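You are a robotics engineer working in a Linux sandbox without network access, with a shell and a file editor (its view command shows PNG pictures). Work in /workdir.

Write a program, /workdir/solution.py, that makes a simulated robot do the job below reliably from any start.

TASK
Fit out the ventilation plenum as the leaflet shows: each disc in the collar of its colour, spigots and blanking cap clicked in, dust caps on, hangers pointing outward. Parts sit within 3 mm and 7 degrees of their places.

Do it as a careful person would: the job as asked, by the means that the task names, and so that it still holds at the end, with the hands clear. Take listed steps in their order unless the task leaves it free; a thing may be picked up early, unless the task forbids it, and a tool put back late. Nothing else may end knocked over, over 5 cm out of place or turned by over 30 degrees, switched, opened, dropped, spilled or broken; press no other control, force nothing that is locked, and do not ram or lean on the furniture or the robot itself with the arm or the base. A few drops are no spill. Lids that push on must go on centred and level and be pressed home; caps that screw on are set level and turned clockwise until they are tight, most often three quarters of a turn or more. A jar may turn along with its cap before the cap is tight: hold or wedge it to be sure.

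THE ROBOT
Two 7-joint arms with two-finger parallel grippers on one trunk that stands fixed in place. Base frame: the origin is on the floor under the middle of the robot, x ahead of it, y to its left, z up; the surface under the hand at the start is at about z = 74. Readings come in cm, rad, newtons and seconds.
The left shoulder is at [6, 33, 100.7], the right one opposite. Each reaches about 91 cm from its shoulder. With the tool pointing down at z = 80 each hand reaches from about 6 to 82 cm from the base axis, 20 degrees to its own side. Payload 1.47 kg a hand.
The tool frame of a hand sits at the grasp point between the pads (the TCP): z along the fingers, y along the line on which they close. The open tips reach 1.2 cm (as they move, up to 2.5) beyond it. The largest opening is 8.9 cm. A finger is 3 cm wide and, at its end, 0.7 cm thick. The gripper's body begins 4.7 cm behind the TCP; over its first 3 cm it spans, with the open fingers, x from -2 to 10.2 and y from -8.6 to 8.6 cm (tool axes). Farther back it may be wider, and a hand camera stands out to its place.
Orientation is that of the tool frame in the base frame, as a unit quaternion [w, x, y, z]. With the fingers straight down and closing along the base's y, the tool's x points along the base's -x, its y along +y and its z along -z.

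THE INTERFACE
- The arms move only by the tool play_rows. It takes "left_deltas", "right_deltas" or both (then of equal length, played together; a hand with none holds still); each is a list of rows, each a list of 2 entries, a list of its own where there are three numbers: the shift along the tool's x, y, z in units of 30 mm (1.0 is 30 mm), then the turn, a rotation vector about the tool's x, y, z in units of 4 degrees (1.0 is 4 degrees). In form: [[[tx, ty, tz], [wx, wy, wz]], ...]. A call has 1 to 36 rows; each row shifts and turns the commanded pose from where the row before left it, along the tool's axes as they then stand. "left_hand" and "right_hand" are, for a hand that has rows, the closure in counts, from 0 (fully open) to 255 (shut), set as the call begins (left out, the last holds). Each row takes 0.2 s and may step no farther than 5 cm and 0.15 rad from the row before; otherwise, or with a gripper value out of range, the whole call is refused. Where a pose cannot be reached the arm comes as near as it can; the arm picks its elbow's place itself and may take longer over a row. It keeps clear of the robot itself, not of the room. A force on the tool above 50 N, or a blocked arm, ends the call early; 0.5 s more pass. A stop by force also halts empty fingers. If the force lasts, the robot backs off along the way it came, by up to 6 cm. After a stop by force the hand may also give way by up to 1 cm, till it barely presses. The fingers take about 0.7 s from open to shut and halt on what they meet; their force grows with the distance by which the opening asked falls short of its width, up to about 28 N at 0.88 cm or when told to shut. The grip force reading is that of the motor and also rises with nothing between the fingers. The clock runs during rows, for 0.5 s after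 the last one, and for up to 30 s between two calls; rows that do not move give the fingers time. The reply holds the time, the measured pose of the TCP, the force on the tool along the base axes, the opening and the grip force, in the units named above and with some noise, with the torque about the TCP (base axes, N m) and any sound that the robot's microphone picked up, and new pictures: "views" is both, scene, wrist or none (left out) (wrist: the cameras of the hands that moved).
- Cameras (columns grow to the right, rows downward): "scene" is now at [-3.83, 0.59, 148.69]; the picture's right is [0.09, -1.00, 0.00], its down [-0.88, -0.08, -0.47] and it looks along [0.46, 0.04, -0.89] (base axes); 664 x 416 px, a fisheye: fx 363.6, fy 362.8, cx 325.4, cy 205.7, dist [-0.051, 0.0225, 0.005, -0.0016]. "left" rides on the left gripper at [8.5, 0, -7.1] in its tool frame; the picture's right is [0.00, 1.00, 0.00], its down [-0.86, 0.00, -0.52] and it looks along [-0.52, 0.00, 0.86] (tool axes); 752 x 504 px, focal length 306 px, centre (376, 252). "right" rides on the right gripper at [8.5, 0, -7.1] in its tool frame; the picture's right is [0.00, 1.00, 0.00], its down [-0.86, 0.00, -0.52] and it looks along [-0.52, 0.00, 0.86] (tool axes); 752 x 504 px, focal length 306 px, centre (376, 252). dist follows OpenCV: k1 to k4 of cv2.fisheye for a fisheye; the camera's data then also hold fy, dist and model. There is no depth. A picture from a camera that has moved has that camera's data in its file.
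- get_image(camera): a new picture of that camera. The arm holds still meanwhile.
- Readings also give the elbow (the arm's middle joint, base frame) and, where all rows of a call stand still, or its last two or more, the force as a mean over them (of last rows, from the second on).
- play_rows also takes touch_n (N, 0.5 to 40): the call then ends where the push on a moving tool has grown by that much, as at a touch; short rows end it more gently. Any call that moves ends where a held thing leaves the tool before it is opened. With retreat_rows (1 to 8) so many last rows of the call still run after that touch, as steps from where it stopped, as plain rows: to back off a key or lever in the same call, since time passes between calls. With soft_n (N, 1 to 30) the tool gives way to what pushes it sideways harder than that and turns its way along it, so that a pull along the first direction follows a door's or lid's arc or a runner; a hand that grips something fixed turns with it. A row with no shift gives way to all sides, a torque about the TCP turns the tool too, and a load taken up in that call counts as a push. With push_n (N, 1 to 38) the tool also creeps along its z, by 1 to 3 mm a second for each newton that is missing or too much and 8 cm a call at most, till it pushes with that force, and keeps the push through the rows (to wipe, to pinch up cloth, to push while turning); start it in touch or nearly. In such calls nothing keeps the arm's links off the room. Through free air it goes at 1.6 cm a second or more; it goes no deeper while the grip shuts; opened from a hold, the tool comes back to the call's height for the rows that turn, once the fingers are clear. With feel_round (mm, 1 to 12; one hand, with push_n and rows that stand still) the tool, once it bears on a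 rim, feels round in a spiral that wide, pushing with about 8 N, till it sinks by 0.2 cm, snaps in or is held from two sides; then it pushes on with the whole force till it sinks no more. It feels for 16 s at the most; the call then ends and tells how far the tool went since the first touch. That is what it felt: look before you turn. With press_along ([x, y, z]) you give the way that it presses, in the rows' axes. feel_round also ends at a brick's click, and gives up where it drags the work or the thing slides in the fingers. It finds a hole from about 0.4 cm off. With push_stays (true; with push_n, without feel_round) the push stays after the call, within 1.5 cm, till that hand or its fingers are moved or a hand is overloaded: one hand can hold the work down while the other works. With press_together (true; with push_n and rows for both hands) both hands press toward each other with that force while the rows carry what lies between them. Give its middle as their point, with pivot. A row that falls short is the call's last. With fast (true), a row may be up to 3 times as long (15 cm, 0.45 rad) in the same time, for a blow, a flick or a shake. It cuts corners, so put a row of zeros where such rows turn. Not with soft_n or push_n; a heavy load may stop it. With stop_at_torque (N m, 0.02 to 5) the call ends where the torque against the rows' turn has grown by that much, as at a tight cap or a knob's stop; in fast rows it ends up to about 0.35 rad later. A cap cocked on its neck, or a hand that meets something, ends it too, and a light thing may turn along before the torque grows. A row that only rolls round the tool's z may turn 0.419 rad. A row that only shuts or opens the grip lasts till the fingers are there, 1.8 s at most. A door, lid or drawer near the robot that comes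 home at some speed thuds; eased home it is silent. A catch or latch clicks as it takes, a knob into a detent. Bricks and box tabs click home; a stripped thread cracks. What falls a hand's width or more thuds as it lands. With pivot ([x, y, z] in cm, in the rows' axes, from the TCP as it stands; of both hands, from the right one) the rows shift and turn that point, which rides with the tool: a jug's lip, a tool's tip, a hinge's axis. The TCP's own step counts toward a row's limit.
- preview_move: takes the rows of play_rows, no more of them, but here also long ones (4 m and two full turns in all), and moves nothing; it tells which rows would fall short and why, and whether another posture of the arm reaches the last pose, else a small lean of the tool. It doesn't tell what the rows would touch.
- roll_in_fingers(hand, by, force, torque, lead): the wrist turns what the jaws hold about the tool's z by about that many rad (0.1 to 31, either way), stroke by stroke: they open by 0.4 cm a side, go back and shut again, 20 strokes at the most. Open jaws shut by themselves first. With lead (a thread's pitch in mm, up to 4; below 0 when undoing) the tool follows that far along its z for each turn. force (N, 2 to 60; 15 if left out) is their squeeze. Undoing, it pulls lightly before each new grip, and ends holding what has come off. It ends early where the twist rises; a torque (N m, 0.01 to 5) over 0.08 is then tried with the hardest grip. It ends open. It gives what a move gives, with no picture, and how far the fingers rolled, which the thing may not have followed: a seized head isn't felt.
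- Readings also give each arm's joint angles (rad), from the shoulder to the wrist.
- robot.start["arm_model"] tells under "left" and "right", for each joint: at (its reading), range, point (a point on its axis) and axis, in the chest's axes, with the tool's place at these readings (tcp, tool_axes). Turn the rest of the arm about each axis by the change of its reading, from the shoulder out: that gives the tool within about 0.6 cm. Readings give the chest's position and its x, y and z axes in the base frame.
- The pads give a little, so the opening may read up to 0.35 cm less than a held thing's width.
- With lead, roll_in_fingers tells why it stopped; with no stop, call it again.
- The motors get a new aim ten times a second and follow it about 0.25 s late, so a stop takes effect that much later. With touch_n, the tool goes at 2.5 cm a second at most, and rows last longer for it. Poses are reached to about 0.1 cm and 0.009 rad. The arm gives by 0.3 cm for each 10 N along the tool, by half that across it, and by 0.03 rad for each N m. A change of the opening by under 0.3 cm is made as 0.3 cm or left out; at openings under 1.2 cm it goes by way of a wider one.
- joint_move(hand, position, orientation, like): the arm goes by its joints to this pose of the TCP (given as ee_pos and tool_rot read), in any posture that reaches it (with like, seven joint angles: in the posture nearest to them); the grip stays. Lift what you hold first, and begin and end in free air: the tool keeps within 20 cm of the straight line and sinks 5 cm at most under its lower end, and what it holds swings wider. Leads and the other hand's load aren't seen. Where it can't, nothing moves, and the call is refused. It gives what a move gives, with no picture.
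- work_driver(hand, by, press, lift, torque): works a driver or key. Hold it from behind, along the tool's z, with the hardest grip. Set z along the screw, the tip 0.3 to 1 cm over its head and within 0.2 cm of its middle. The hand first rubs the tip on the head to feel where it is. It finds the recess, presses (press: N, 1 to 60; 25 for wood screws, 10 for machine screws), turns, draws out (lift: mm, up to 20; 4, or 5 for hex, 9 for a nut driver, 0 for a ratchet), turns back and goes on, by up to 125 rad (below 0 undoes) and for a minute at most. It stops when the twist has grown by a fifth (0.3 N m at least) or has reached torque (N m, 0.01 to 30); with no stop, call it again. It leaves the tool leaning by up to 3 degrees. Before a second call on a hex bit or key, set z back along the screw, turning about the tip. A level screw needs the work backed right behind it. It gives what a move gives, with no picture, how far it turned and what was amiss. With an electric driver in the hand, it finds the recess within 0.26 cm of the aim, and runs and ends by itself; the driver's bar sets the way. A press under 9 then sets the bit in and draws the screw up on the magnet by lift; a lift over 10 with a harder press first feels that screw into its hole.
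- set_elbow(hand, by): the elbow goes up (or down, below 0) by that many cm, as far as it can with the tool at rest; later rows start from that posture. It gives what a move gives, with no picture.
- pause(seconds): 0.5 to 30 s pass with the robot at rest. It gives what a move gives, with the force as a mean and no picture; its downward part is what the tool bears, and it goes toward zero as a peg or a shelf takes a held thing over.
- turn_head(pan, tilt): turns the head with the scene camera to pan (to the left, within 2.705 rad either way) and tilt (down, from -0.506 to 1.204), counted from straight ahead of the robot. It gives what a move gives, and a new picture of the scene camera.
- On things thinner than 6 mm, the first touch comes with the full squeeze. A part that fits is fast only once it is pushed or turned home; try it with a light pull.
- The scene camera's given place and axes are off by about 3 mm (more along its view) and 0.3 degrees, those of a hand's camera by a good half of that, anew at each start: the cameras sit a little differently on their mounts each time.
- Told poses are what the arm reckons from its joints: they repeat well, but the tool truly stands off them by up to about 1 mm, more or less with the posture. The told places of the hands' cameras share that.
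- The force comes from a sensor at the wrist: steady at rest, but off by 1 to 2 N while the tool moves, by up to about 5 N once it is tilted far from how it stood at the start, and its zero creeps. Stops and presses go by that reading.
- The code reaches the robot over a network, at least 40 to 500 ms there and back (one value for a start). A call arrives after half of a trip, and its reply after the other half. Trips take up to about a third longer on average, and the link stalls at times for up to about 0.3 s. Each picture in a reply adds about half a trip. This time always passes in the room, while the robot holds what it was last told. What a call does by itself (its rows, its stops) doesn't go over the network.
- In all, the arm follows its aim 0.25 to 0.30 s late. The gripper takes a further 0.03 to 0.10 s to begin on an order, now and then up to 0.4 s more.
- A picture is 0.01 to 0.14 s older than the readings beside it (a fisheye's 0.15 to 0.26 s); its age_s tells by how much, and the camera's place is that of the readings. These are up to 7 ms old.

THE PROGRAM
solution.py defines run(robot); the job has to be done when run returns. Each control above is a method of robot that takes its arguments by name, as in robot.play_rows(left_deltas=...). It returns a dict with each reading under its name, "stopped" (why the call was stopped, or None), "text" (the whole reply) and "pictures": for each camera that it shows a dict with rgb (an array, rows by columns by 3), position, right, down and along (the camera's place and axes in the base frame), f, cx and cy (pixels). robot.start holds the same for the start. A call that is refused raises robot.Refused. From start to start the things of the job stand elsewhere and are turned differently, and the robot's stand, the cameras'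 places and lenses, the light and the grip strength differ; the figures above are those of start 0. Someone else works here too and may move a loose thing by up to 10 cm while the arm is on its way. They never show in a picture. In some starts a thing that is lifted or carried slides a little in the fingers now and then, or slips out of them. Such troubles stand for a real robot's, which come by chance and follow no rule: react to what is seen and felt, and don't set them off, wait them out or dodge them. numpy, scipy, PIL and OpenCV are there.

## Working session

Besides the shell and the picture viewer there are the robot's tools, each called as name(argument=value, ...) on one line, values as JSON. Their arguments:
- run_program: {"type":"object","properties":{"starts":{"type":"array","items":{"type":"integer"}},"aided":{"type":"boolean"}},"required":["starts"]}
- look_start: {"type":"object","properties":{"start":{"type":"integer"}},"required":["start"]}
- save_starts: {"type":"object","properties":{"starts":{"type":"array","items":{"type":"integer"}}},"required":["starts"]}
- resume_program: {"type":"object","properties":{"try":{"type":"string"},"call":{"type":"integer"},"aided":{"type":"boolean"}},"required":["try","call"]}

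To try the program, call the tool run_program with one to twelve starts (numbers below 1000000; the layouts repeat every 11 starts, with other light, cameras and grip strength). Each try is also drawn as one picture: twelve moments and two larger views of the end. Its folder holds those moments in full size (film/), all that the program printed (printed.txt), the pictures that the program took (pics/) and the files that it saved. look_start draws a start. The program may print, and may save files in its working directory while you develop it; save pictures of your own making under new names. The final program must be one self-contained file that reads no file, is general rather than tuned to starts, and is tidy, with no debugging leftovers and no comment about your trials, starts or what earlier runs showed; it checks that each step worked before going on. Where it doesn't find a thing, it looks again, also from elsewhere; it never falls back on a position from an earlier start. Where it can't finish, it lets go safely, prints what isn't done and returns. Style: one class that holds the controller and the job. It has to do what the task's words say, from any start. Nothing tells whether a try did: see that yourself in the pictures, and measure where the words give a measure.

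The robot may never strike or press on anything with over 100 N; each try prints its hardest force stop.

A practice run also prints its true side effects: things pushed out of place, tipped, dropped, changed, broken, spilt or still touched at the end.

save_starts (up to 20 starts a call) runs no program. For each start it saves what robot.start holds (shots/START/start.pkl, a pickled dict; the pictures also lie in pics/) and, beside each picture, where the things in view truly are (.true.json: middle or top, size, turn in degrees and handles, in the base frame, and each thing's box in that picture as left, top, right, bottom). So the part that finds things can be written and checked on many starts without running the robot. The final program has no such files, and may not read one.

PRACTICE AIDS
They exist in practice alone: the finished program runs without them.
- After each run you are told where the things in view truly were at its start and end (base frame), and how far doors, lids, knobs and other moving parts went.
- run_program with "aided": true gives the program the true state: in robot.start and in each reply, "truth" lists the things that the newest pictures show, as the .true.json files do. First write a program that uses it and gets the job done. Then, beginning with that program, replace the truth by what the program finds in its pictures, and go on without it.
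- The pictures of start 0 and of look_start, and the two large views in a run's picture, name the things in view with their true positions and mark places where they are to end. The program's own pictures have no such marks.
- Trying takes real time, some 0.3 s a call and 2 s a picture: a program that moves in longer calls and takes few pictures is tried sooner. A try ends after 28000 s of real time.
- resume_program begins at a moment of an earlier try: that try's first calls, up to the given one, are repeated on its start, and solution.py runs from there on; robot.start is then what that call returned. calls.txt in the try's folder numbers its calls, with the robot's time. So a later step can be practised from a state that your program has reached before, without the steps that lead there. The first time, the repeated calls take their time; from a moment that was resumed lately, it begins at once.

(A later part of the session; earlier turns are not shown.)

```bash
cd /workdir && cat dbg.py sm.py lib.py ed.py
```

```text
# ======== development only
import pickle, time, os, traceback, resource
np.set_printoptions(precision=2, suppress=True, linewidth=200)
RESUME = None
def yaw_of(T): return math.degrees(math.atan2(T[1, 0], T[0, 0]))
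def fmt(T): return f"({T[0,3]:.2f},{T[1,3]:.2f},{T[2,3]:.2f} y{yaw_of(T):.0f} t{tilt_of(T):.1f})"
def brief(x):
    if isinstance(x, np.ndarray): return fmt(x) if x.shape == (4, 4) else str(np.round(x, 2)) if x.size < 8 else f'arr{x.shape}'
    if isinstance(x, Record):
        if hasattr(x, 'moves'): return f'drag({x.cost:.1f} {x.hand} {fmt(x.source.pose)} -> {fmt(x.moves[-1] @ x.source.pose)})'
        if hasattr(x, 'cost'): return f"plan({x.cost:.1f}" + (f" {x.hand} {x.source.part.colour} {x.source.part.name} {fmt(x.source.pose)} -> {fmt(x.goal)} {'seat' if x.target.seat else 'VIA'} w{x.grip.width} lean {180-tilt_of(x.source.pose@x.grasp):.0f})" if hasattr(x, 'hand') else ')')
        if hasattr(x, 'name'): return f"{x.colour} {x.name} {fmt(x.pose)}"
        return 'rec'
    if isinstance(x, (list, tuple)): return f'[{len(x)}]'
    if isinstance(x, float): return f'{x:.2f}'
    return str(x)[:60]
_fit = fit
LOG = open('log.txt', 'w', buffering=1)
def fit(views, body, T, slack, *a, **k):
    Q, s = _fit(views, body, T, slack, *a, **k)
    if JOB.stack and JOB.stack[-1] not in ('take_stock', 'find_workplace'): JOB.log(f'fit {fmt(T)} -> {fmt(Q)} sup {s:.2f}')
    return Q, s
class Debug(PlenumJob):
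    n, stack, truth = 0, [], None
    def log(self, s): LOG.write(f"{self.n:4d} {self.state['time_s']:6.1f} {' ' * len(self.stack)}{s}\n")
    def call(self, control, **arguments):
        opts = ' '.join(f'{k}={brief(v)}' for k, v in arguments.items() if k not in ('fast', 'press_along', 'orientation', 'like', 'hand', 'position'))
        try: r = super().call(control, **arguments)
        except self.robot.Refused as x:
            self.log(f'. {control} {opts} REFUSED {x}'); raise
        self.n += 1
        extra = ' | '.join(l[:150] for l in r['text'].splitlines() if l.startswith(('heard', 'stopped', 'the ', 'row ')) or 'short' in l)
        if 'truth' in r and control == 'get_image': self.truth = r['truth']
        if control == 'get_image':
            pickle.dump(dict(n=self.n, hand=self.hand, tool=self.tool(), opening=self.reading('grip_width'), mounts=self.mounts, levels=self.bench_levels, truth=r.get('truth'), stack=list(self.stack),
                             pic={k: v for k, v in r['pictures'][arguments['camera']].items() if k != 'rgb'}, plenum=self.plenum and self.plenum.pose,
                             held=self.held and (self.held.part.name, self.held.in_hand), things=[(getattr(t, 'name', None), t.pose) for t in self.things()]), META); META.flush()
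        self.log(f". {control[:4]} {opts.replace('_deltas','')} > {self.hand[0]} {self.tool()[:3,3]} F{self.reading('contact_force')} w{self.reading('grip_width')}" + (f" q{np.round(self.reading('joint angles'),1)} e{np.round(self.reading('elbow'))}" if arguments.get('fast') else '') + f" {extra}")
        return r
    def true_of(self, name, T):
        body = list(KINDS[name].bodies.values())[0]; mid = body.middle if name != 'hanger' else np.array([1.5, 0, 4.25]); c = apply(T, mid)
        ts = [t for t in self.truth or [] if name in t['name']]
        if not ts: return ''
        t = min(ts, key=lambda t: np.linalg.norm(c - t['centre'])); per = KINDS[name].period
        return f"TRUE err {c - t['centre']} yaw {(yaw_of(T) - t['yaw'] + per / 2) % per - per / 2:.1f} tilt {tilt_of(T):.1f}/{t['tilt']}"
    def after(self, m, a, out):
        if m == 'locate': self.log(self.true_of(a[0].name, a[0].pose))
        if m == 'measure_held': self.log(f'in_hand {self.held.in_hand[:3,3]} ' + self.true_of(self.held.part.name, a[0].tool @ self.held.in_hand))
        if m == 'sits': self.log(self.true_of(a[0].name, a[0].pose) + f' col {coloured(a[1], a[0], self.things()):.2f}')
        if m == 'take_stock': self.log(f'parts {len(self.parts)} ' + '; '.join(brief(p) for p in self.parts if lookup(a[1], cells_of(middle_of(p)))))
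        if m == 'find_workplace': self.log('fixtures ' + ' '.join(fmt(f.pose) for f in self.fixtures))
        if m in ('find_workplace', 'insert', 'set_down', 'look_around'):
            def strip(p): return p and Record(name=p.name, colour=p.colour, pose=p.pose)
            pickle.dump(dict(n=self.n, arms=self.arms, mounts=self.mounts, hand=self.hand, bench=np.packbits(self.bench), levels=self.bench_levels, fixtures=self.fixtures, parts=[strip(p) for p in self.parts],
                             seats=[Record(**{**vars(s), 'part': strip(s.part)}) for s in self.seats]), open(f'state_{self.n}.pkl', 'wb'))
    def find_workplace(self):
        if not RESUME: return super().find_workplace()
        D = pickle.load(open(RESUME, 'rb'))
        def dress(p): return p and new_part(p.name, p.colour, p.pose)
        self.n, self.arms, self.mounts, self.hand, self.bench_levels, self.fixtures = (D[k] for k in ('n', 'arms', 'mounts', 'hand', 'levels', 'fixtures'))
        self.bench = np.unpackbits(D['bench']).reshape(MAP_SIZE) > 0; self.plenum = self.fixtures[0]; self.parts = [dress(p) for p in D['parts']]; self.seats = D['seats']
        for s in self.seats: s.part = dress(s.part)
def wrap(m):
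    f = getattr(Debug, m)
    def g(self, *a, **k):
        if m == 'measure_held': self.log('prior ' + self.true_of(self.held.part.name, a[0].tool @ self.held.in_hand).replace('TRUE', 'SLIDE'))
        self.log(f"{m}({', '.join(map(brief, a))})"); self.stack.append(m); t0 = time.process_time()
        try: out = f(self, *a, **k)
        except Exception as x:
            self.stack.pop(); self.log(f'!! {m}: {x!r}'); raise
        self.stack.pop(); dt = time.process_time() - t0
        if out is not None and not isinstance(out, list) or dt > 3: self.log(f'= {m}: {brief(out)} cpu {dt:.1f}')
        self.after(m, a, out)
        return out
    setattr(Debug, m, g)
for m in '''park find_workplace take_stock look_around search_bench plan locate pick measure_held let_go set_down line_up enter press_home insert sits do_step
 drag recover inspect review reseat free_hand'''.split():
    if hasattr(Debug, m): wrap(m)
def run(robot):
    global JOB, META
    META = open('meta.pkl', 'wb'); JOB = Debug(robot)
    try: JOB.run()
    except Exception: print(traceback.format_exc()[-1500:])
    print('t', JOB.state['time_s'], 'calls', JOB.n, 'cpu', round(time.process_time()), 'MB', resource.getrusage(0).ru_maxrss // 1024)
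import sys,re
for d in sys.argv[1:]:
    print('==',d);line=''
    for l in open(d+'/log.txt'):
        s=l[12:].strip();n=l[:4].strip()
        if s.startswith('pick('):
            print(line);m=re.search(r'plan\((\S+) (\w)\w+ (\w+ [\w ]+?) \((\S+?),(\S+?),.*-> \((\S+?),(\S+?),.*\) (\w+) w(\S+) lean (\d+)',s);g=m.groups();line=f"{n} {g[1]} {g[2]} c{g[0]} ({float(g[3]):.0f},{float(g[4]):.0f}) {g[7] if g[7]=='VIA' else ''} L{g[9]}"
        elif s.startswith('fit'): line+=' s'+s.split('sup ')[1][1:]
        elif s.startswith('drag('): print(line);line=n+' '+s[:110]
        elif 'SLIDE err' in s:
            m=re.search(r'err \[(.*)\] yaw (\S+) tilt (\S+)',s);e=[round(float(x)*10,1) for x in m.group(1).split()];line+=f" prior{e}".replace(', ',',') if 2.5<max(map(abs,e))<40 else ''
        elif 'TRUE err' in s:
            m=re.search(r'TRUE err \[(.*)\] yaw (\S+) tilt (\S+)',s);e=[round(float(x)*10) for x in m.group(1).split()];line+='' if max(map(abs,e))>40 else f" {'H' if 'in_hand' in s else 'E'}{e}".replace(', ',',')+(f'y{m.group(2)}' if 'spig' not in line else '')+(f't{m.group(3)}' if m.group(3) not in('0.0/0',) else '')
        elif s.startswith('!!'): line+=' '+s[:90]
        elif 'feel_round' in s: line+=' FEEL'+(re.search(r'touch: (\[.*?\])',s) or [0,''])[1]
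        elif 'push_n=3' in s: line+=' P'+('!' if 'snap' in s else '?')
        elif s.startswith(('look_around','search_bench','put_aside','is_fast','recover','= is_fast')): line+=' '+s[:30]
        elif 'limit at' in s or 'REFUSED' in s or 'blocked' in s: line+=' <<'+s[-100:]+'>>'
    print(line)
import glob,pickle,os,time,sys
exec(''.join(open(f).read() for f in sorted(glob.glob('/workdir/src/*.py'))))
np.set_printoptions(precision=2,suppress=True,linewidth=200)
def q2T(p,q):
    q=np.array(q,float);q/=np.linalg.norm(q);s=np.linalg.norm(q[1:]);return pose(p,q[1:]/max(s,1e-12)*2*math.atan2(s,q[0]))
def load(f,hand=None,mount=np.eye(4)):
    D=pickle.load(open(f,'rb'));st=D['st']
    hand=hand or min(('left','right'),key=lambda h:abs(np.linalg.norm(np.array(st[h+'_ee_pos'])-D['pic']['position'])-11.08))
    v=develop(D['pic'],hand,q2T(st[hand+'_ee_pos'],st[hand+'_tool_rot']),st[hand+'_grip_width'],mount);v.rgb=D['pic']['rgb'];v.truth=D.get('truth');return v
def draw(v,items,c=None,w=400,h=400,S=3,others=(),mask=False):
    c=project(v,apply(items[0][1],items[0][0].middle)) if c is None else np.array(c)
    rgb=v.rgb.copy()
    if mask: rgb[~v.free,2]=120
    M=np.array([[S,0,w/2-c[0]*S],[0,S,h/2-c[1]*S]]);im=cv2.warpAffine(rgb,M,(w,h),flags=cv2.INTER_CUBIC)
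    for b,T in items:
        t=edge_terms(v,b,T,others,1.5)
        for u,s in zip(project(v,t.points),t.support):
            q=np.int32(np.round(M@[u[0],u[1],1]))
            if 0<=q[0]<w-1 and 0<=q[1]<h-1: im[q[1]:q[1]+2,q[0]:q[0]+2]=(0,255,255) if s>.4 else (255,0,255)
    return im
def sheet(f,ims,cols):
    ims=list(ims)+[ims[0]*0]*(-len(ims)%cols)
    cv2.imwrite(f,np.vstack([np.hstack(ims[i:i+cols]) for i in range(0,len(ims),cols)])[:,:,::-1])
def yaw(T): return math.degrees(math.atan2(T[1,0],T[0,0]))
def truth_pose(t):
    n=t['name'];b=DISC if 'disc' in n else DUST_CAP if 'dust' in n else BLANKING_CAP if 'black' in n else SPIGOT if 'spig' in n else HANGER
    R=spin('z',t['yaw'])@spin('y',t['tilt']);return b,pose(t['centre'])@R@pose(-(b.middle if b is not HANGER else np.array([1.5,0,4.25])))
def metas(d):
    out=[];f=open(d+'/meta.pkl','rb')
    while True:
        try: out.append(dict(pickle.load(f),i=len(out)))
        except EOFError: return out
def mview(d,m):
    import json
    f=min(glob.glob(f"{d}/pics/*_{m['hand']}.json"),key=lambda f:np.abs(np.array(json.load(open(f))['position'])-m['pic']['position']).sum()*100+abs(int(os.path.basename(f).split('_')[0])-m['n'])*.01)[:-4]+'png'
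    pic=dict(m['pic'],rgb=cv2.imread(f)[:,:,::-1].copy());v=develop(pic,m['hand'],m['tool'],m['opening'],m['mounts'][m['hand']]);v.rgb=pic['rgb'];v.truth=m['truth']
    if m['hand'] in m['levels']: sort_colours(v,m['levels'][m['hand']])
    return v
def topview(v,T,r=3.2,S=50):
    g=(grid(np.arange(2*r*S),np.arange(2*r*S))/S-r)[:,::-1];P=apply(T,np.column_stack([g[:,0],-g[:,1],np.zeros(len(g))]));n=int(2*r*S)
    return cv2.remap(v.rgb,project(v,P).reshape(n,n,2).astype(np.float32),None,cv2.INTER_CUBIC)
def sub(f,a,b,n=1):
    s=open(f).read();assert s.count(a)>=1,(f,a);assert n==0 or s.count(a)==1,('many',f,a);open(f,'w').write(s.replace(a,b))
def between(f,a,b,new):
    s=open(f).read();i=s.index(a);j=s.index(b,i) if b else len(s);open(f,'w').write(s[:i]+new+s[j:])
H,S,V,M,A,J=['src/'+n for n in ('00_head.py','10_shapes.py','20_vision.py','30_maps.py','40_arm.py','50_job.py')]
```

run_program(starts=[0,1,2,7,8], aided=true)

```text
start 0: the program ran to its end; ended at 603 s after 313 calls; force stops 0; side effects: none; picture: runs/015_start0/film.png
truly, at the start (base frame, cm): green restrictor disc middle [40.9, -5.2, 75.1], turned -78.0 degrees; red dust cap middle [31.7, -7.2, 75.6], turned 161.0 degrees; blue restrictor disc middle [23.7, 16.4, 75.1], turned 45.0 degrees; red dust cap middle [47.5, -29.0, 75.6], turned -21.0 degrees; yellow restrictor disc middle [57.7, 14.7, 75.1], turned -1.0 degrees; red dust cap middle [32.5, 50.8, 75.6], turned -40.0 degrees; purple restrictor disc middle [67.6, 52.6, 75.1], turned -26.0 degrees; red dust cap middle [47.8, 60.8, 75.6], turned -32.0 degrees; orange restrictor disc middle [58.0, -28.5, 75.1], turned 143.0 degrees; red dust cap middle [28.1, 3.9, 75.6], turned 5.0 degrees; hanger bracket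 middle [66.6, -22.2, 74.2], turned -66.0 degrees; hanger bracket middle [58.6, 4.4, 74.2], turned 86.0 degrees; duct spigot middle [65.2, 41.2, 76.7], turned 56.0 degrees; black blanking cap middle [47.4, 46.0, 75.6], turned -10.0 degrees; duct spigot middle [59.0, 27.3, 76.7], turned 5.0 degrees; duct spigot middle [48.4, 35.0, 76.7], turned -93.0 degrees
truly, at the end (base frame, cm): red dust cap middle [47.1, 22.5, 87.8], turned 90.0 degrees; red dust cap middle [38.7, 5.6, 87.8], turned 90.0 degrees; red dust cap middle [38.8, 22.5, 87.8], turned -90.0 degrees; red dust cap middle [38.8, 14.0, 87.8], turned -90.0 degrees; red dust cap middle [47.0, 5.6, 87.8], turned -90.0 degrees; hanger bracket middle [42.5, -1.5, 81.2], turned -90.0 degrees; hanger bracket middle [42.6, 29.5, 81.2], turned 90.0 degrees; duct spigot middle [38.8, 14.0, 84.6], turned 115.0 degrees; black blanking cap middle [47.0, 14.0, 83.5], turned -90.0 degrees; duct spigot middle [47.0, 5.5, 84.6], turned -59.0 degrees; duct spigot middle [38.8, 22.5, 84.6], turned 160.0 degrees; duct spigot middle [47.1, 22.5, 84.6], turned 28.0 degrees; duct spigot middle [38.7, 5.5, 84.6], turned -28.0 degrees
disc: the fingers missed the part
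The plenum is fitted out.
t 602.5 calls 313 cpu 51 MB 149

start 1: the program ran to its end; ended at 678 s after 306 calls; force stops 0; side effects: none; picture: runs/015_start1/film.png
truly, at the start (base frame, cm): green restrictor disc middle [49.6, -57.4, 75.1], turned 175.0 degrees; red dust cap middle [42.2, -6.3, 75.6], turned 115.0 degrees; blue restrictor disc middle [60.6, 26.5, 75.1], turned 105.0 degrees; red dust cap middle [55.9, -38.4, 75.6], turned 49.0 degrees; yellow restrictor disc middle [77.2, 19.2, 75.1], turned 73.0 degrees; red dust cap middle [47.9, 15.4, 75.6], turned -153.0 degrees; purple restrictor disc middle [54.1, 41.0, 75.1], turned 68.0 degrees; red dust cap middle [68.5, 17.6, 75.6], turned 29.0 degrees; orange restrictor disc middle [73.0, -23.5, 75.1], turned 80.0 degrees; red dust cap middle [42.3, -34.7, 75.6], turned 123.0 degrees; hanger bracket middle [55.8, -28.6, 74.2], turned 169.0 degrees; duct spigot middle [73.9, 4.4, 76.7], turned -6.0 degrees; black blanking cap middle [66.1, 37.5, 75.6], turned -78.0 degrees; duct spigot middle [46.7, 27.5, 76.7], turned 36.0 degrees; duct spigot middle [42.1, 4.2, 76.7], turned 6.0 degrees; duct spigot middle [49.6, -48.6, 76.7], turned -140.0 degrees
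truly, at the end (base frame, cm): red dust cap middle [62.1, -14.5, 87.8], turned 90.0 degrees; red dust cap middle [53.8, -6.0, 87.8], turned 90.0 degrees; red dust cap middle [62.1, 2.5, 87.8], turned 90.0 degrees; red dust cap middle [53.8, 2.5, 87.8], turned -90.0 degrees; red dust cap middle [53.8, -14.5, 87.8], turned -90.0 degrees; hanger bracket middle [57.5, 9.5, 81.2], turned 90.0 degrees; hanger bracket middle [57.5, -21.5, 81.2], turned -90.0 degrees; duct spigot middle [62.0, 2.5, 84.6], turned -37.0 degrees; black blanking cap middle [62.1, -6.0, 83.5], turned -90.0 degrees; duct spigot middle [53.8, -6.0, 84.6], turned 75.0 degrees; duct spigot middle [53.7, 2.5, 84.6], turned -23.0 degrees; duct spigot middle [53.8, -14.5, 84.6], turned -86.0 degrees; duct spigot middle [62.1, -14.5, 84.6], turned 95.0 degrees
The plenum is fitted out.
t 677.9 calls 306 cpu 52 MB 150

start 2: the program ran to its end; ended at 698 s after 363 calls; force stops 0; side effects: none; picture: runs/015_start2/film.png
truly, at the start (base frame, cm): green restrictor disc middle [55.8, -41.5, 75.1], turned -120.0 degrees; red dust cap middle [44.5, -5.2, 75.6], turned -47.0 degrees; blue restrictor disc middle [64.3, 19.4, 75.1], turned -17.0 degrees; red dust cap middle [49.1, -32.2, 75.6], turned 14.0 degrees; yellow restrictor disc middle [69.5, 33.9, 75.1], turned 60.0 degrees; red dust cap middle [39.6, 24.0, 75.6], turned 45.0 degrees; purple restrictor disc middle [49.7, 19.8, 75.1], turned -103.0 degrees; red dust cap middle [73.1, 12.3, 75.6], turned -150.0 degrees; orange restrictor disc middle [74.8, -19.5, 75.1], turned 121.0 degrees; red dust cap middle [45.4, -44.7, 75.6], turned 84.0 degrees; hanger bracket middle [70.4, -10.8, 74.4], turned 91.0 degrees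; hanger bracket middle [62.0, -19.2, 74.2], turned 42.0 degrees; duct spigot middle [75.0, 23.0, 76.7], turned -81.0 degrees; black blanking cap middle [80.1, 34.5, 75.6], turned -4.0 degrees; duct spigot middle [51.0, 39.6, 76.7], turned -157.0 degrees; duct spigot middle [41.6, 5.6, 76.7], turned 26.0 degrees
truly, at the end (base frame, cm): red dust cap middle [53.8, -9.4, 87.8], turned -90.0 degrees; red dust cap middle [53.8, -0.9, 87.8], turned 90.0 degrees; red dust cap middle [53.8, 7.5, 87.8], turned 90.0 degrees; red dust cap middle [62.1, 7.5, 87.8], turned 90.0 degrees; red dust cap middle [62.1, -9.4, 87.8], turned 90.0 degrees; hanger bracket middle [57.5, 14.5, 81.2], turned 90.0 degrees; hanger bracket middle [57.5, -16.4, 81.2], turned -90.0 degrees; duct spigot middle [53.8, -1.0, 84.6], turned -145.0 degrees; black blanking cap middle [62.1, -1.0, 83.5], turned -90.0 degrees; duct spigot middle [62.0, 7.5, 84.6], turned -112.0 degrees; duct spigot middle [53.7, 7.5, 84.6], turned 71.0 degrees; duct spigot middle [53.8, -9.5, 84.6], turned -74.0 degrees; duct spigot middle [62.1, -9.5, 84.6], turned 129.0 degrees
hanger: the part is not where it was
The plenum is fitted out.
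t 698.2 calls 363 cpu 73 MB 150

start 7: the program ran to its end; ended at 560 s after 307 calls; force stops 0; side effects: none; picture: runs/015_start7/film.png
truly, at the start (base frame, cm): green restrictor disc middle [63.1, -34.7, 75.1], turned -121.0 degrees; red dust cap middle [43.7, -29.6, 75.6], turned 92.0 degrees; blue restrictor disc middle [27.4, 25.9, 75.1], turned 13.0 degrees; red dust cap middle [26.6, -10.0, 75.6], turned 15.0 degrees; yellow restrictor disc middle [59.9, 16.0, 75.1], turned 18.0 degrees; red dust cap middle [27.8, -0.5, 75.6], turned 53.0 degrees; purple restrictor disc middle [39.3, 54.7, 75.1], turned -42.0 degrees; red dust cap middle [37.1, 34.8, 75.6], turned 39.0 degrees; orange restrictor disc middle [27.6, -19.7, 75.1], turned -23.0 degrees; red dust cap middle [30.7, -30.5, 75.6], turned -30.0 degrees; hanger bracket middle [36.9, -16.8, 74.2], turned 65.0 degrees; hanger bracket middle [58.1, 0.8, 74.2], turned 164.0 degrees; duct spigot middle [59.6, 32.4, 76.7], turned 179.0 degrees; black blanking cap middle [26.6, 51.0, 75.6], turned -46.0 degrees; duct spigot middle [51.7, 55.6, 76.7], turned -8.0 degrees; duct spigot middle [28.6, 10.4, 76.7], turned 32.0 degrees
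truly, at the end (base frame, cm): green restrictor disc middle [47.1, 12.6, 82.6], turned -90.0 degrees; red dust cap middle [43.7, -29.6, 75.6], turned 92.0 degrees; red dust cap middle [26.6, -10.0, 75.6], turned 15.0 degrees; red dust cap middle [27.8, -0.5, 75.6], turned 53.0 degrees; red dust cap middle [37.1, 34.8, 75.6], turned 39.0 degrees; red dust cap middle [30.7, -30.5, 75.6], turned -30.0 degrees; hanger bracket middle [42.6, -11.4, 81.2], turned -90.0 degrees; hanger bracket middle [42.6, 19.5, 81.2], turned 90.0 degrees; duct spigot middle [38.8, -4.5, 84.6], turned 101.0 degrees; black blanking cap middle [47.0, 4.0, 83.5], turned -90.0 degrees; duct spigot middle [38.7, 12.5, 84.6], turned -4.0 degrees; duct spigot middle [38.7, 4.0, 84.6], turned -87.0 degrees; duct spigot middle [47.1, -4.5, 84.6], turned 164.0 degrees; duct spigot middle [57.8, -27.4, 77.0], turned -50.0 degrees
hanger: the part left the fingers
spigot: the part left the fingers
Not finished, as a spigot is nowhere to be seen. Not fitted: grey spigot, red dust cap, red dust cap, red dust cap, red dust cap, red dust cap.
t 559.7 calls 307 cpu 59 MB 151

start 8: the program ran to its end; ended at 600 s after 299 calls; force stops 1, the hardest at 54 N; side effects: none; picture: runs/015_start8/film.png
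truly, at the start (base frame, cm): green restrictor disc middle [58.0, -29.8, 75.1], turned 77.0 degrees; red dust cap middle [76.1, -11.3, 75.6], turned -130.0 degrees; blue restrictor disc middle [64.0, 37.2, 75.1], turned -131.0 degrees; red dust cap middle [43.6, -42.4, 75.6], turned -176.0 degrees; yellow restrictor disc middle [74.1, 39.1, 75.1], turned 50.0 degrees; red dust cap middle [41.4, 12.2, 75.6], turned 62.0 degrees; purple restrictor disc middle [50.8, 14.0, 75.1], turned -121.0 degrees; red dust cap middle [64.3, 25.8, 75.6], turned 179.0 degrees; orange restrictor disc middle [52.8, -55.8, 75.1], turned 113.0 degrees; red dust cap middle [63.9, -48.1, 75.6], turned -179.0 degrees; hanger bracket middle [73.4, 1.5, 74.2], turned -138.0 degrees; hanger bracket middle [48.8, -27.6, 74.2], turned 59.0 degrees; duct spigot middle [74.7, 12.6, 76.7], turned -144.0 degrees; black blanking cap middle [42.3, 45.4, 75.6], turned 134.0 degrees; duct spigot middle [57.0, 48.3, 76.7], turned -51.0 degrees; duct spigot middle [62.8, 15.1, 76.7], turned -52.0 degrees
truly, at the end (base frame, cm): green restrictor disc middle [62.1, 2.6, 82.6], turned 91.0 degrees; red dust cap middle [62.1, 2.6, 87.8], turned -90.0 degrees; red dust cap middle [62.1, -14.4, 87.8], turned -90.0 degrees; red dust cap middle [53.8, 2.5, 87.8], turned 90.0 degrees; red dust cap middle [53.7, -6.0, 87.8], turned 90.0 degrees; red dust cap middle [53.7, -14.4, 87.8], turned -90.0 degrees; hanger bracket middle [57.5, 9.5, 81.2], turned 90.0 degrees; hanger bracket middle [57.5, -21.4, 81.2], turned -90.0 degrees; duct spigot middle [62.0, 2.5, 84.6], turned -128.0 degrees; black blanking cap middle [62.1, -6.0, 83.5], turned 90.0 degrees; duct spigot middle [53.7, 2.5, 84.6], turned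 -40.0 degrees; duct spigot middle [53.8, -6.0, 84.6], turned -146.0 degrees; duct spigot middle [62.1, -14.5, 84.6], turned -120.0 degrees; duct spigot middle [53.8, -14.5, 84.6], turned 59.0 degrees
The plenum is fitted out.
t 600.1 calls 299 cpu 49 MB 149
```

```bash
cd /workdir && grep -n '!!' runs/015_start7/log.txt | head; grep -n -i 'stopped' runs/015_start8/log.txt | grep -v touch | head; python sm.py runs/015_start7 runs/015_start8
```

```text
117:  59  122.3  !! set_down: RuntimeError('the part left the fingers')
492: 189  370.3   !! line_up: RuntimeError('the part left the fingers')
493: 189  370.3  !! insert: RuntimeError('the part left the fingers')
709: 306  555.5 !! do_step: LookupError('a spigot is nowhere to be seen')
== runs/015_start7

31 l grey hanger c3.2 (63,-0) VIA L11 s.78 s.78 E[3,0,0]y0.4t71.3/71
40 l grey hanger c1.1 (48,22)  L34 s.62 s.65 E[1,-3,0]y0.2t71.3/71 prior[-0.4,-0.3,-3.3] s.47 H[0,0,-2]y0.2t0.5/1 s.78 s.50 E[0,-1,0]y0.1t0.0/2
53 l grey hanger c4.0 (35,-21) VIA L11 s.76 s.76 E[-1,-4,0]y0.2t71.3/71 !! set_down: RuntimeError('the part left the fingers') look_around([1])
66 r grey hanger c3.4 (36,-21) VIA L11 s.75 s.74 E[1,-3,0]y0.0t71.3/71
75 r grey hanger c0.8 (60,-5)  L34 s.65 s.59 E[1,3,0]y0.4t71.3/71 prior[0.5,1.5,-2.6] s.53 H[0,1,-3]y0.1t0.4/0 s.86 s.48 E[0,1,0]y0.1
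88 l purple disc c0.6 (39,55)  L0 s.76 s.76 E[0,0,0]y0.1 s.46 H[0,0,0]y-0.5t0.3/0 s.83 s.69 E[-1,0,0]y0.1
102 l yellow disc c0.2 (60,16)  L0 s.80 s.80 E[1,0,0]y0.4 s.39 H[1,0,0]y-0.0t0.2/1 s.84 s.72 E[0,-1,0]y0.1
115 r green disc c0.6 (63,-35)  L0 s.78 s.78 E[2,0,0]y-0.1 s.44 H[1,0,0]y-0.2t0.4/1 s.80 s.70 E[0,-1,0]y0.1
129 r orange disc c0.9 (28,-20)  L10 s.69 s.72 E[1,0,0]y-0.1 s.43 H[1,1,0]y0.1t0.2/1 s.82 s.69 E[0,0,0]y0.1
142 r blue disc c1.4 (27,26)  L0 s.79 s.80 E[0,1,0]y0.2 s.37 H[0,1,0]y-0.2t0.2/0 s.80 s.64 E[0,0,0]y0.1
155 l black blanking cap c1.6 (27,51)  L0 s.65 s.63 E[0,0,0]y-2.9 s.55 H[0,0,0]y-0.0t0.1/0 s.79 P! s.66 E[1,0,0]y0.1
169 l grey spigot c0.4 (52,56)  L0 s.66 s.63 E[1,1,0] s.68 H[0,1,0]t0.6/1 s.75 P! s.67 E[1,0,0]
182 r grey spigot c0.4 (70,-24)  L0 s.70 s.62 !! line_up: RuntimeError('the part left the fingers') !! insert: RuntimeError('the part left the fingers') look_around([4])
196 r grey spigot c0.6 (29,10)  L0 s.72 s.68 E[0,1,0] s.67 H[1,1,1]t0.3/0 s.78 P! s.64 E[1,0,0]
209 r grey spigot c0.2 (43,-38)  L0 s.70 s.67 s.71 s.78 P! s.69
222 l grey spigot c0.6 (60,32)  L0 s.70 s.61 E[0,1,0]t1.2/0 s.61 H[-1,1,-3]t0.3/1 s.72 P! s.69 E[0,0,0] search_bench() search_bench() search_bench() search_bench() !! do_step: LookupError('a spigot is nowhere to be seen')
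== runs/015_start8

31 r grey hanger c7.0 (77,5) VIA L11 s.78 s.78 E[2,3,-1]y0.0t71.3/71
41 l grey hanger c2.0 (48,29)  L34 s.63 s.40 E[0,2,-1]y-0.8t67.7/71 s.43 H[0,2,-2]y0.1t0.2/3 s.81 s.47 E[0,0,0]y0.1t0.0/2
56 l grey hanger c6.0 (46,-32) VIA L26 s.61 s.62 E[-2,-2,-1]y-0.2t71.3/71
67 l grey hanger c2.0 (52,21)  L34 s.60 s.60 E[-1,-2,-1]y0.4t71.3/71 prior[0.9,1.6,-3.2] s.56 H[1,2,-4]y0.4t0.4/0 s.85 s.54 E[0,2,0]y0.1
80 r orange disc c0.5 (53,-56)  L0 s.74 s.72 E[-1,2,0]y0.2 s.25 H[-1,0,0]y0.8t0.4/0 s.85 s.61 E[-1,0,0]y0.1
94 r green disc c0.3 (58,-30)  L0 s.79 s.79 E[-1,1,0]y-0.5 s.36 H[0,0,0]y-1.0t0.2/1 s.80 s.71 E[-1,0,0]y-0.9
107 l yellow disc c0.6 (74,39)  L0 s.78 s.77 E[-1,1,0]y0.2 s.45 H[0,0,1]y0.1t0.5/1 s.85 s.73 E[-1,1,0]y0.1
121 l purple disc c0.6 (51,14)  L0 s.78 s.78 E[-1,1,0]y-0.4 s.38 H[0,1,0]y0.2t0.4/1 s.86 s.72 E[-1,2,0]y0.1
134 l blue disc c1.0 (64,37)  L10 s.80 s.79 E[-1,1,0]y-0.2 s.55 H[0,2,0]y0.0t0.2/1 s.76 s.67 E[-1,3,0]y0.1
147 l black blanking cap c0.5 (42,46)  L0 s.66 s.67 E[-2,0,0]y1.6 s.27 H[0,2,-1]y-0.0t0.4/1 s.84 P! s.69 E[-1,1,0]y0.1
160 l grey spigot c0.3 (57,48)  L0 s.70 s.68 E[-2,0,0] s.72 H[-1,1,-1]t0.4/0 s.79 P! s.69 E[0,1,0]
173 r grey spigot c0.4 (54,-43)  L0 s.68 s.64 s.72 s.80 FEEL[-0.08, -0.03, -0.49] P! s.67
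190 r grey spigot c0.5 (78,-32)  L10 s.65 s.56 s.50 s.76 P! s.65
203 l grey spigot c0.7 (63,15)  L0 s.73 s.66 E[-1,1,0] s.65 H[0,0,1]t0.1/0 s.79 P! s.66 E[-1,1,0]
218 l grey spigot c0.5 (75,13)  L10 s.70 s.64 E[-2,1,0] s.60 H[0,1,-1]t0.5/0 s.79 P? <<l passed its limit at 54 N (the readings are from after the stop); the commanded pose is now the mea>> s.69 E[0,1,0]
232 l red dust cap c0.3 (64,26)  L0 s.75 s.74 E[-1,1,0]y-0.2 s.49 H[0,2,0]y0.3t0.3/0 s.84 s.74 E[0,1,-1]y0.1
245 l red dust cap c0.4 (41,12)  L0 s.76 s.76 E[-1,1,0]y1.1 s.61 H[-1,2,0]y-0.2t0.1/0 s.84 s.73 E[-1,1,-1]y0.1
258 r red dust cap c0.4 (64,-48)  L0 s.73 s.71 E[-1,1,0]y-0.1 s.51 H[0,0,-1]y-0.0t0.3/0 s.83 s.71 E[0,0,-1]y0.1
272 r red dust cap c0.8 (44,-42)  L0 s.74 s.73 E[-1,2,0]y0.8 s.50 H[-1,-1,0]y-0.1t0.3/0 s.79 s.66 E[-1,1,-1]y0.1
285 r red dust cap c0.9 (76,-11)  L10 s.74 s.74 E[-1,0,0]y-0.7 s.53 H[-1,0,-1]y0.3t0.2/0 s.70 s.72 E[-1,0,-1]y0.1
```

View /workdir/runs/015_start7/film.png

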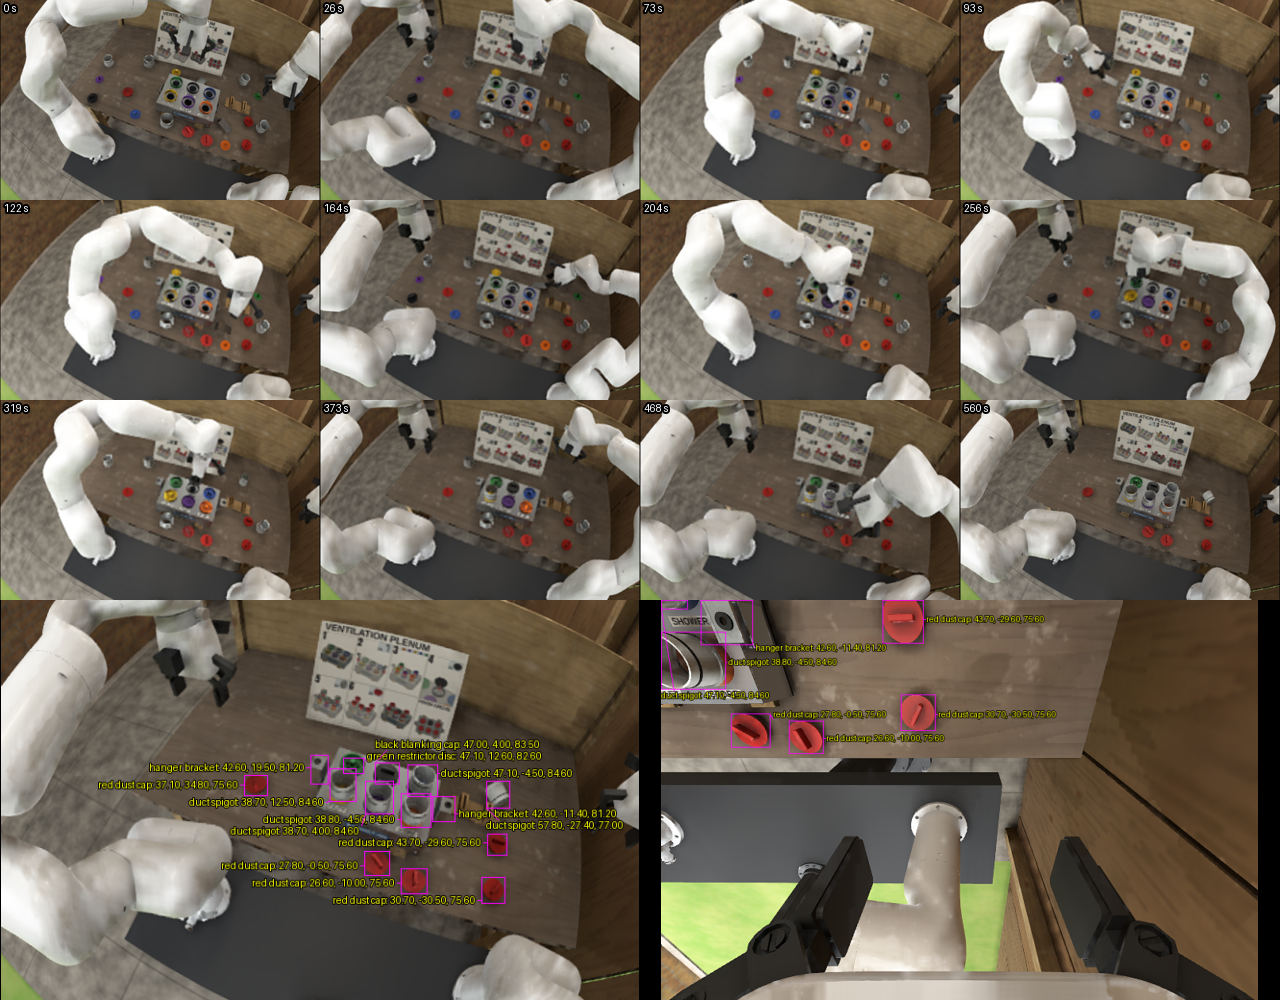

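```bash
cd /workdir && sed -n '98,135p;472,512p' runs/015_start7/log.txt | cut -c1-260
```

```text
  53  111.5   sits(grey hanger (42.58,17.88,76.96 y90 t0.0), [1])
  53  111.5    fit (42.58,17.88,76.96 y90 t0.0) -> (42.61,18.05,76.84 y90 t0.1) sup 0.50
  53  111.5   = sits: True cpu 0.0
  53  111.5   TRUE err [-0.02 -0.12  0.01] yaw 0.1 tilt 0.0/2 col 0.75
  53  111.5  plan([1])
  53  111.5  = plan: plan(4.0 left grey hanger (34.95,-21.12,74.18 y65 t71.3) -> (48.00,24.38,74.21 y90 t71.3) VIA w4.0 lean 11) cpu 0.7
  53  111.5  pick(plan(4.0 left grey hanger (34.95,-21.12,74.18 y65 t71.3) -> (48.00,24.38,74.21 y90 t71.3) VIA w4.0 lean 11))
  54  114.9   . play left=[8] left_hand=99 > l [ 37.19 -16.28  86.82] F[-0.3, -0.3, 0.7] w5.44 q[ 0.3  0.5  0.8  1.8 -0.3  0.8 -0.9] e[ 22.  24. 124.] 
  54  114.9   locate(grey hanger (34.95,-21.12,74.18 y65 t71.3))
  55  114.9    . get_ camera=left > l [ 37.19 -16.28  86.82] F[-0.3, -0.3, 0.7] w5.44 
  55  114.9    fit (34.85,-21.32,74.18 y65 t71.3) -> (34.86,-21.33,74.42 y66 t72.7) sup 0.76
  55  114.9    fit (34.86,-21.33,74.21 y65 t71.3) -> (34.88,-21.27,74.22 y65 t71.3) sup 0.76
  55  114.9   TRUE err [-0.13 -0.38 -0.04] yaw 0.2 tilt 71.3/71
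  56  116.6   . play left=[3] > l [ 36.84 -17.11  82.  ] F[0.2, -1.0, 0.1] w5.44 q[ 0.4  0.6  0.7  1.8 -0.3  0.7 -0.8] e[ 24.  23. 122.] 
  57  119.7   . play left=[12] touch_n=6 > l [ 36.87 -17.15  77.03] F[-0.1, -0.6, 0.7] w5.44 
  58  120.9   . play left=[1] left_hand=254 > l [ 36.86 -17.17  77.05] F[0.6, -0.7, 0.8] w4.0 
  58  120.9  = pick: (48.00,24.38,74.21 y90 t71.3) cpu 0.2
  58  120.9  set_down((48.00,24.38,74.21 y90 t71.3))
  59  122.3   . play left=[23] > l [ 36.9  -17.01  88.3 ] F[0.1, -0.2, 0.2] w0.0 q[ 0.3  0.5  0.8  1.8 -0.3  0.9 -0.9] e[ 22.  24. 124.] stopped in row 5 (left hand): the held thing left the tool; the commanded pose is now the measured one
  59  122.3  !! set_down: RuntimeError('the part left the fingers')
  59  122.3  look_around([1])
  59  122.3   park()
  60  125.3    . play left=[11] > l [ 31.    37.91 111.09] F[0.1, -0.4, 0.6] w0.0 q[-0.5 -0.8  0.2  2.2  0.1  1.6 -0.3] e[ -8.  25. 126.] 
  61  127.0   . play right=[5] right_hand=0 > r [ 39.55 -19.31  99.47] F[0.1, -0.1, 0.0] w8.87 q[-0.1 -0.5  0.5  2.4  0.   1.1  1.1] e[ -5. -29. 128.] 
  62  127.0   . get_ camera=right > r [ 39.55 -19.31  99.47] F[0.1, -0.1, 0.0] w8.87 
  63  129.3   . play right=[6] right_hand=0 > r [ 40.17 -15.37  99.62] F[0.0, -0.4, 0.1] w8.87 q[ 0.3 -0.5  0.2  2.5  0.1  0.9 -0.1] e[ -4. -35. 129.] 
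  64  129.3   . get_ camera=right > r [ 40.17 -15.37  99.62] F[0.0, -0.4, 0.1] w8.87 
  65  131.6   . play right=[6] right_hand=0 > r [ 36.46 -13.39  99.52] F[0.5, -0.2, 0.4] w8.87 q[ 0.6 -0.5 -0.1  2.4  0.2  1.1 -1.3] e[ -0. -38. 129.] 
  66  131.6   . get_ camera=right > r [ 36.46 -13.39  99.52] F[0.5, -0.2, 0.4] w8.87 
  66  131.6   take_stock([3], arr(600, 370))
  66  131.6   = take_stock: None cpu 4.4
  66  131.6   parts 17 orange disc (27.67,-19.68,74.00 y37 t0.0); red dust cap (43.72,-29.58,74.01 y91 t0.0); red dust cap (26.63,-9.96,74.01 y16 t0.0); red dust cap (30.81,-30.50,73.99 y151 t0.0); grey hanger (35.78,-21.40,74.20 y91 t71.3)
  66  131.6  = look_around: None cpu 4.8
  66  131.6  plan([1])
  66  131.6  = plan: plan(3.4 right grey hanger (35.78,-21.40,74.20 y91 t71.3) -> (60.00,-5.38,74.21 y-90 t71.3) VIA w4.0 lean 11) cpu 1.0
  66  131.6  pick(plan(3.4 right grey hanger (35.78,-21.40,74.20 y91 t71.3) -> (60.00,-5.38,74.21 y-90 t71.3) VIA w4.0 lean 11))
  67  141.7   . play right=[18] right_hand=99 > r [ 35.54 -14.59  87.38] F[0.2, 0.0, 0.1] w5.41 q[-0.  -0.2  0.7  2.5 -0.   0.9  2.2] e[  3. -30. 130.] 
  67  141.7   locate(grey hanger (35.78,-21.40,74.20 y91 t71.3))
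 182  355.1   = sits: True cpu 0.0
 182  355.1   TRUE err [0.09 0.   0.01] yaw 4.1 tilt 0.0/0 col 0.78
 182  355.1  plan([4])
 182  355.1  = plan: plan(0.4 right grey spigot (69.52,-23.74,74.03 y-4 t0.0) -> (38.81,4.02,81.91 y45 t0.0) seat w5.6 lean 0) cpu 0.5
 182  355.1  pick(plan(0.4 right grey spigot (69.52,-23.74,74.03 y-4 t0.0) -> (38.81,4.02,81.91 y45 t0.0) seat w5.6 lean 0))
 182  355.1   park()
 183  358.3    . play left=[7] > l [ 31.05  37.94 111.1 ] F[0.1, -0.4, 0.1] w6.92 q[-0.  -0.7 -0.1  2.2 -0.1  1.6 -0.1] e[-10.  33. 126.] 
 184  361.0   . play right=[9] right_hand=57 > r [ 69.45 -23.69  87.77] F[0.2, -0.3, 0.3] w6.92 q[ 0.   0.7  0.2  1.3 -0.1  1.1  0.3] e[ 28. -32. 120.] 
 184  361.0   locate(grey spigot (69.52,-23.74,74.03 y-4 t0.0))
 185  361.0    . get_ camera=right > r [ 69.45 -23.69  87.77] F[0.2, -0.3, 0.3] w6.92 
 185  361.0    fit (69.52,-23.74,74.03 y1 t0.0) -> (69.62,-23.76,73.99 y2 t1.6) sup 0.70
 185  361.0    fit (69.55,-23.74,74.01 y0 t0.0) -> (69.56,-23.74,74.02 y2 t0.0) sup 0.62
 185  361.0   TRUE err [ 30.86 -36.24  -7.88] yaw 5.6 tilt 0.0/0
 186  363.0   . play right=[4] > r [ 69.62 -23.77  82.84] F[0.1, -0.1, -0.2] w6.92 q[-0.   0.7  0.2  1.4 -0.2  1.   0.2] e[ 30. -32. 119.] 
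 187  366.1   . play right=[12] touch_n=6 > r [ 69.59 -23.71  77.85] F[0.4, -0.1, 0.0] w6.92 
 188  367.8   . play right=[1] right_hand=254 > r [ 69.61 -23.75  77.89] F[0.5, -0.5, 0.3] w5.53 
 188  367.8  = pick: (38.81,4.02,81.91 y45 t0.0) cpu 0.3
 188  367.8  insert(grey spigot (38.81,4.02,81.91 y90 t0.0), (38.81,4.02,81.91 y45 t0.0))
 188  367.8   line_up((38.81,4.02,81.91 y45 t0.0), 10)
 189  370.3    . play right=[19] > r [ 59.49 -14.78  87.27] F[0.2, -0.5, 0.4] w0.0 q[ 0.1  0.4  0.3  1.8 -0.2  1.   0.2] e[ 22. -30. 125.] heard: thud | stopped in row 9 (right hand): the held thing left the tool; the commanded pose is now the measured one
 189  370.3   !! line_up: RuntimeError('the part left the fingers')
 189  370.3  !! insert: RuntimeError('the part left the fingers')
 189  370.3  look_around([4])
 190  371.7   . play right=[3] > r [ 59.43 -14.76  97.42] F[0.6, -0.2, -0.4] w0.0 q[ 0.1  0.3  0.3  1.6 -0.1  1.2  0.1] e[ 20. -30. 127.] 
 191  373.4   . play right=[5] right_hand=0 > r [ 62.91 -15.86  99.53] F[0.1, -0.2, 0.1] w8.87 q[ 0.2  0.2  0.2  1.7 -0.3  1.   0.8] e[ 18. -30. 128.] 
 192  373.4   . get_ camera=right > r [ 62.91 -15.86  99.53] F[0.1, -0.2, 0.1] w8.87 
 193  375.7   . play right=[6] right_hand=0 > r [ 61.53 -11.9   99.57] F[-0.2, -0.5, 0.4] w8.87 q[-0.1  0.3  0.4  1.7  0.1  1.  -0.6] e[ 18. -31. 128.] 
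 194  375.7   . get_ camera=right > r [ 61.53 -11.9   99.57] F[-0.2, -0.5, 0.4] w8.87 
 195  377.9   . play right=[6] right_hand=0 > r [ 57.48 -11.85  99.53] F[0.5, -0.2, 0.2] w8.87 q[-0.2  0.4  0.6  1.5  0.1  1.3 -1.8] e[ 21. -33. 126.] 
 196  377.9   . get_ camera=right > r [ 57.48 -11.85  99.53] F[0.5, -0.2, 0.2] w8.87 
 196  377.9   take_stock([3], arr(600, 370))
 196  377.9   parts 8 
 196  377.9  plan([4])
 196  377.9  = plan: plan(0.6 right grey spigot (28.57,10.46,74.04 y-0 t0.0) -> (38.81,4.02,81.91 y-120 t0.0) seat w5.6 lean 0) cpu 0.5
 196  377.9  pick(plan(0.6 right grey spigot (28.57,10.46,74.04 y-0 t0.0) -> (38.81,4.02,81.91 y-120 t0.0) seat w5.6 lean 0))
 197  381.7   . play right=[10] right_hand=57 > r [28.47 10.51 87.8 ] F[0.4, 0.0, 0.2] w6.89 q[ 0.2  0.3  0.9  2.1 -0.3  0.9 -1.6] e[ 16. -26. 128.] 
 197  381.7   locate(grey spigot (28.57,10.46,74.04 y-0 t0.0))
 198  381.7    . get_ camera=right > r [28.47 10.51 87.8 ] F[0.4, 0.0, 0.2] w6.89 
 198  381.7    fit (28.57,10.56,74.04 y-0 t0.0) -> (28.54,10.52,74.05 y-0 t0.8) sup 0.72
 198  381.7    fit (28.57,10.51,74.01 y-0 t0.0) -> (28.60,10.50,74.03 y-1 t0.0) sup 0.68
 198  381.7   TRUE err [0.   0.1  0.03] yaw -2.5 tilt 0.0/0
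```

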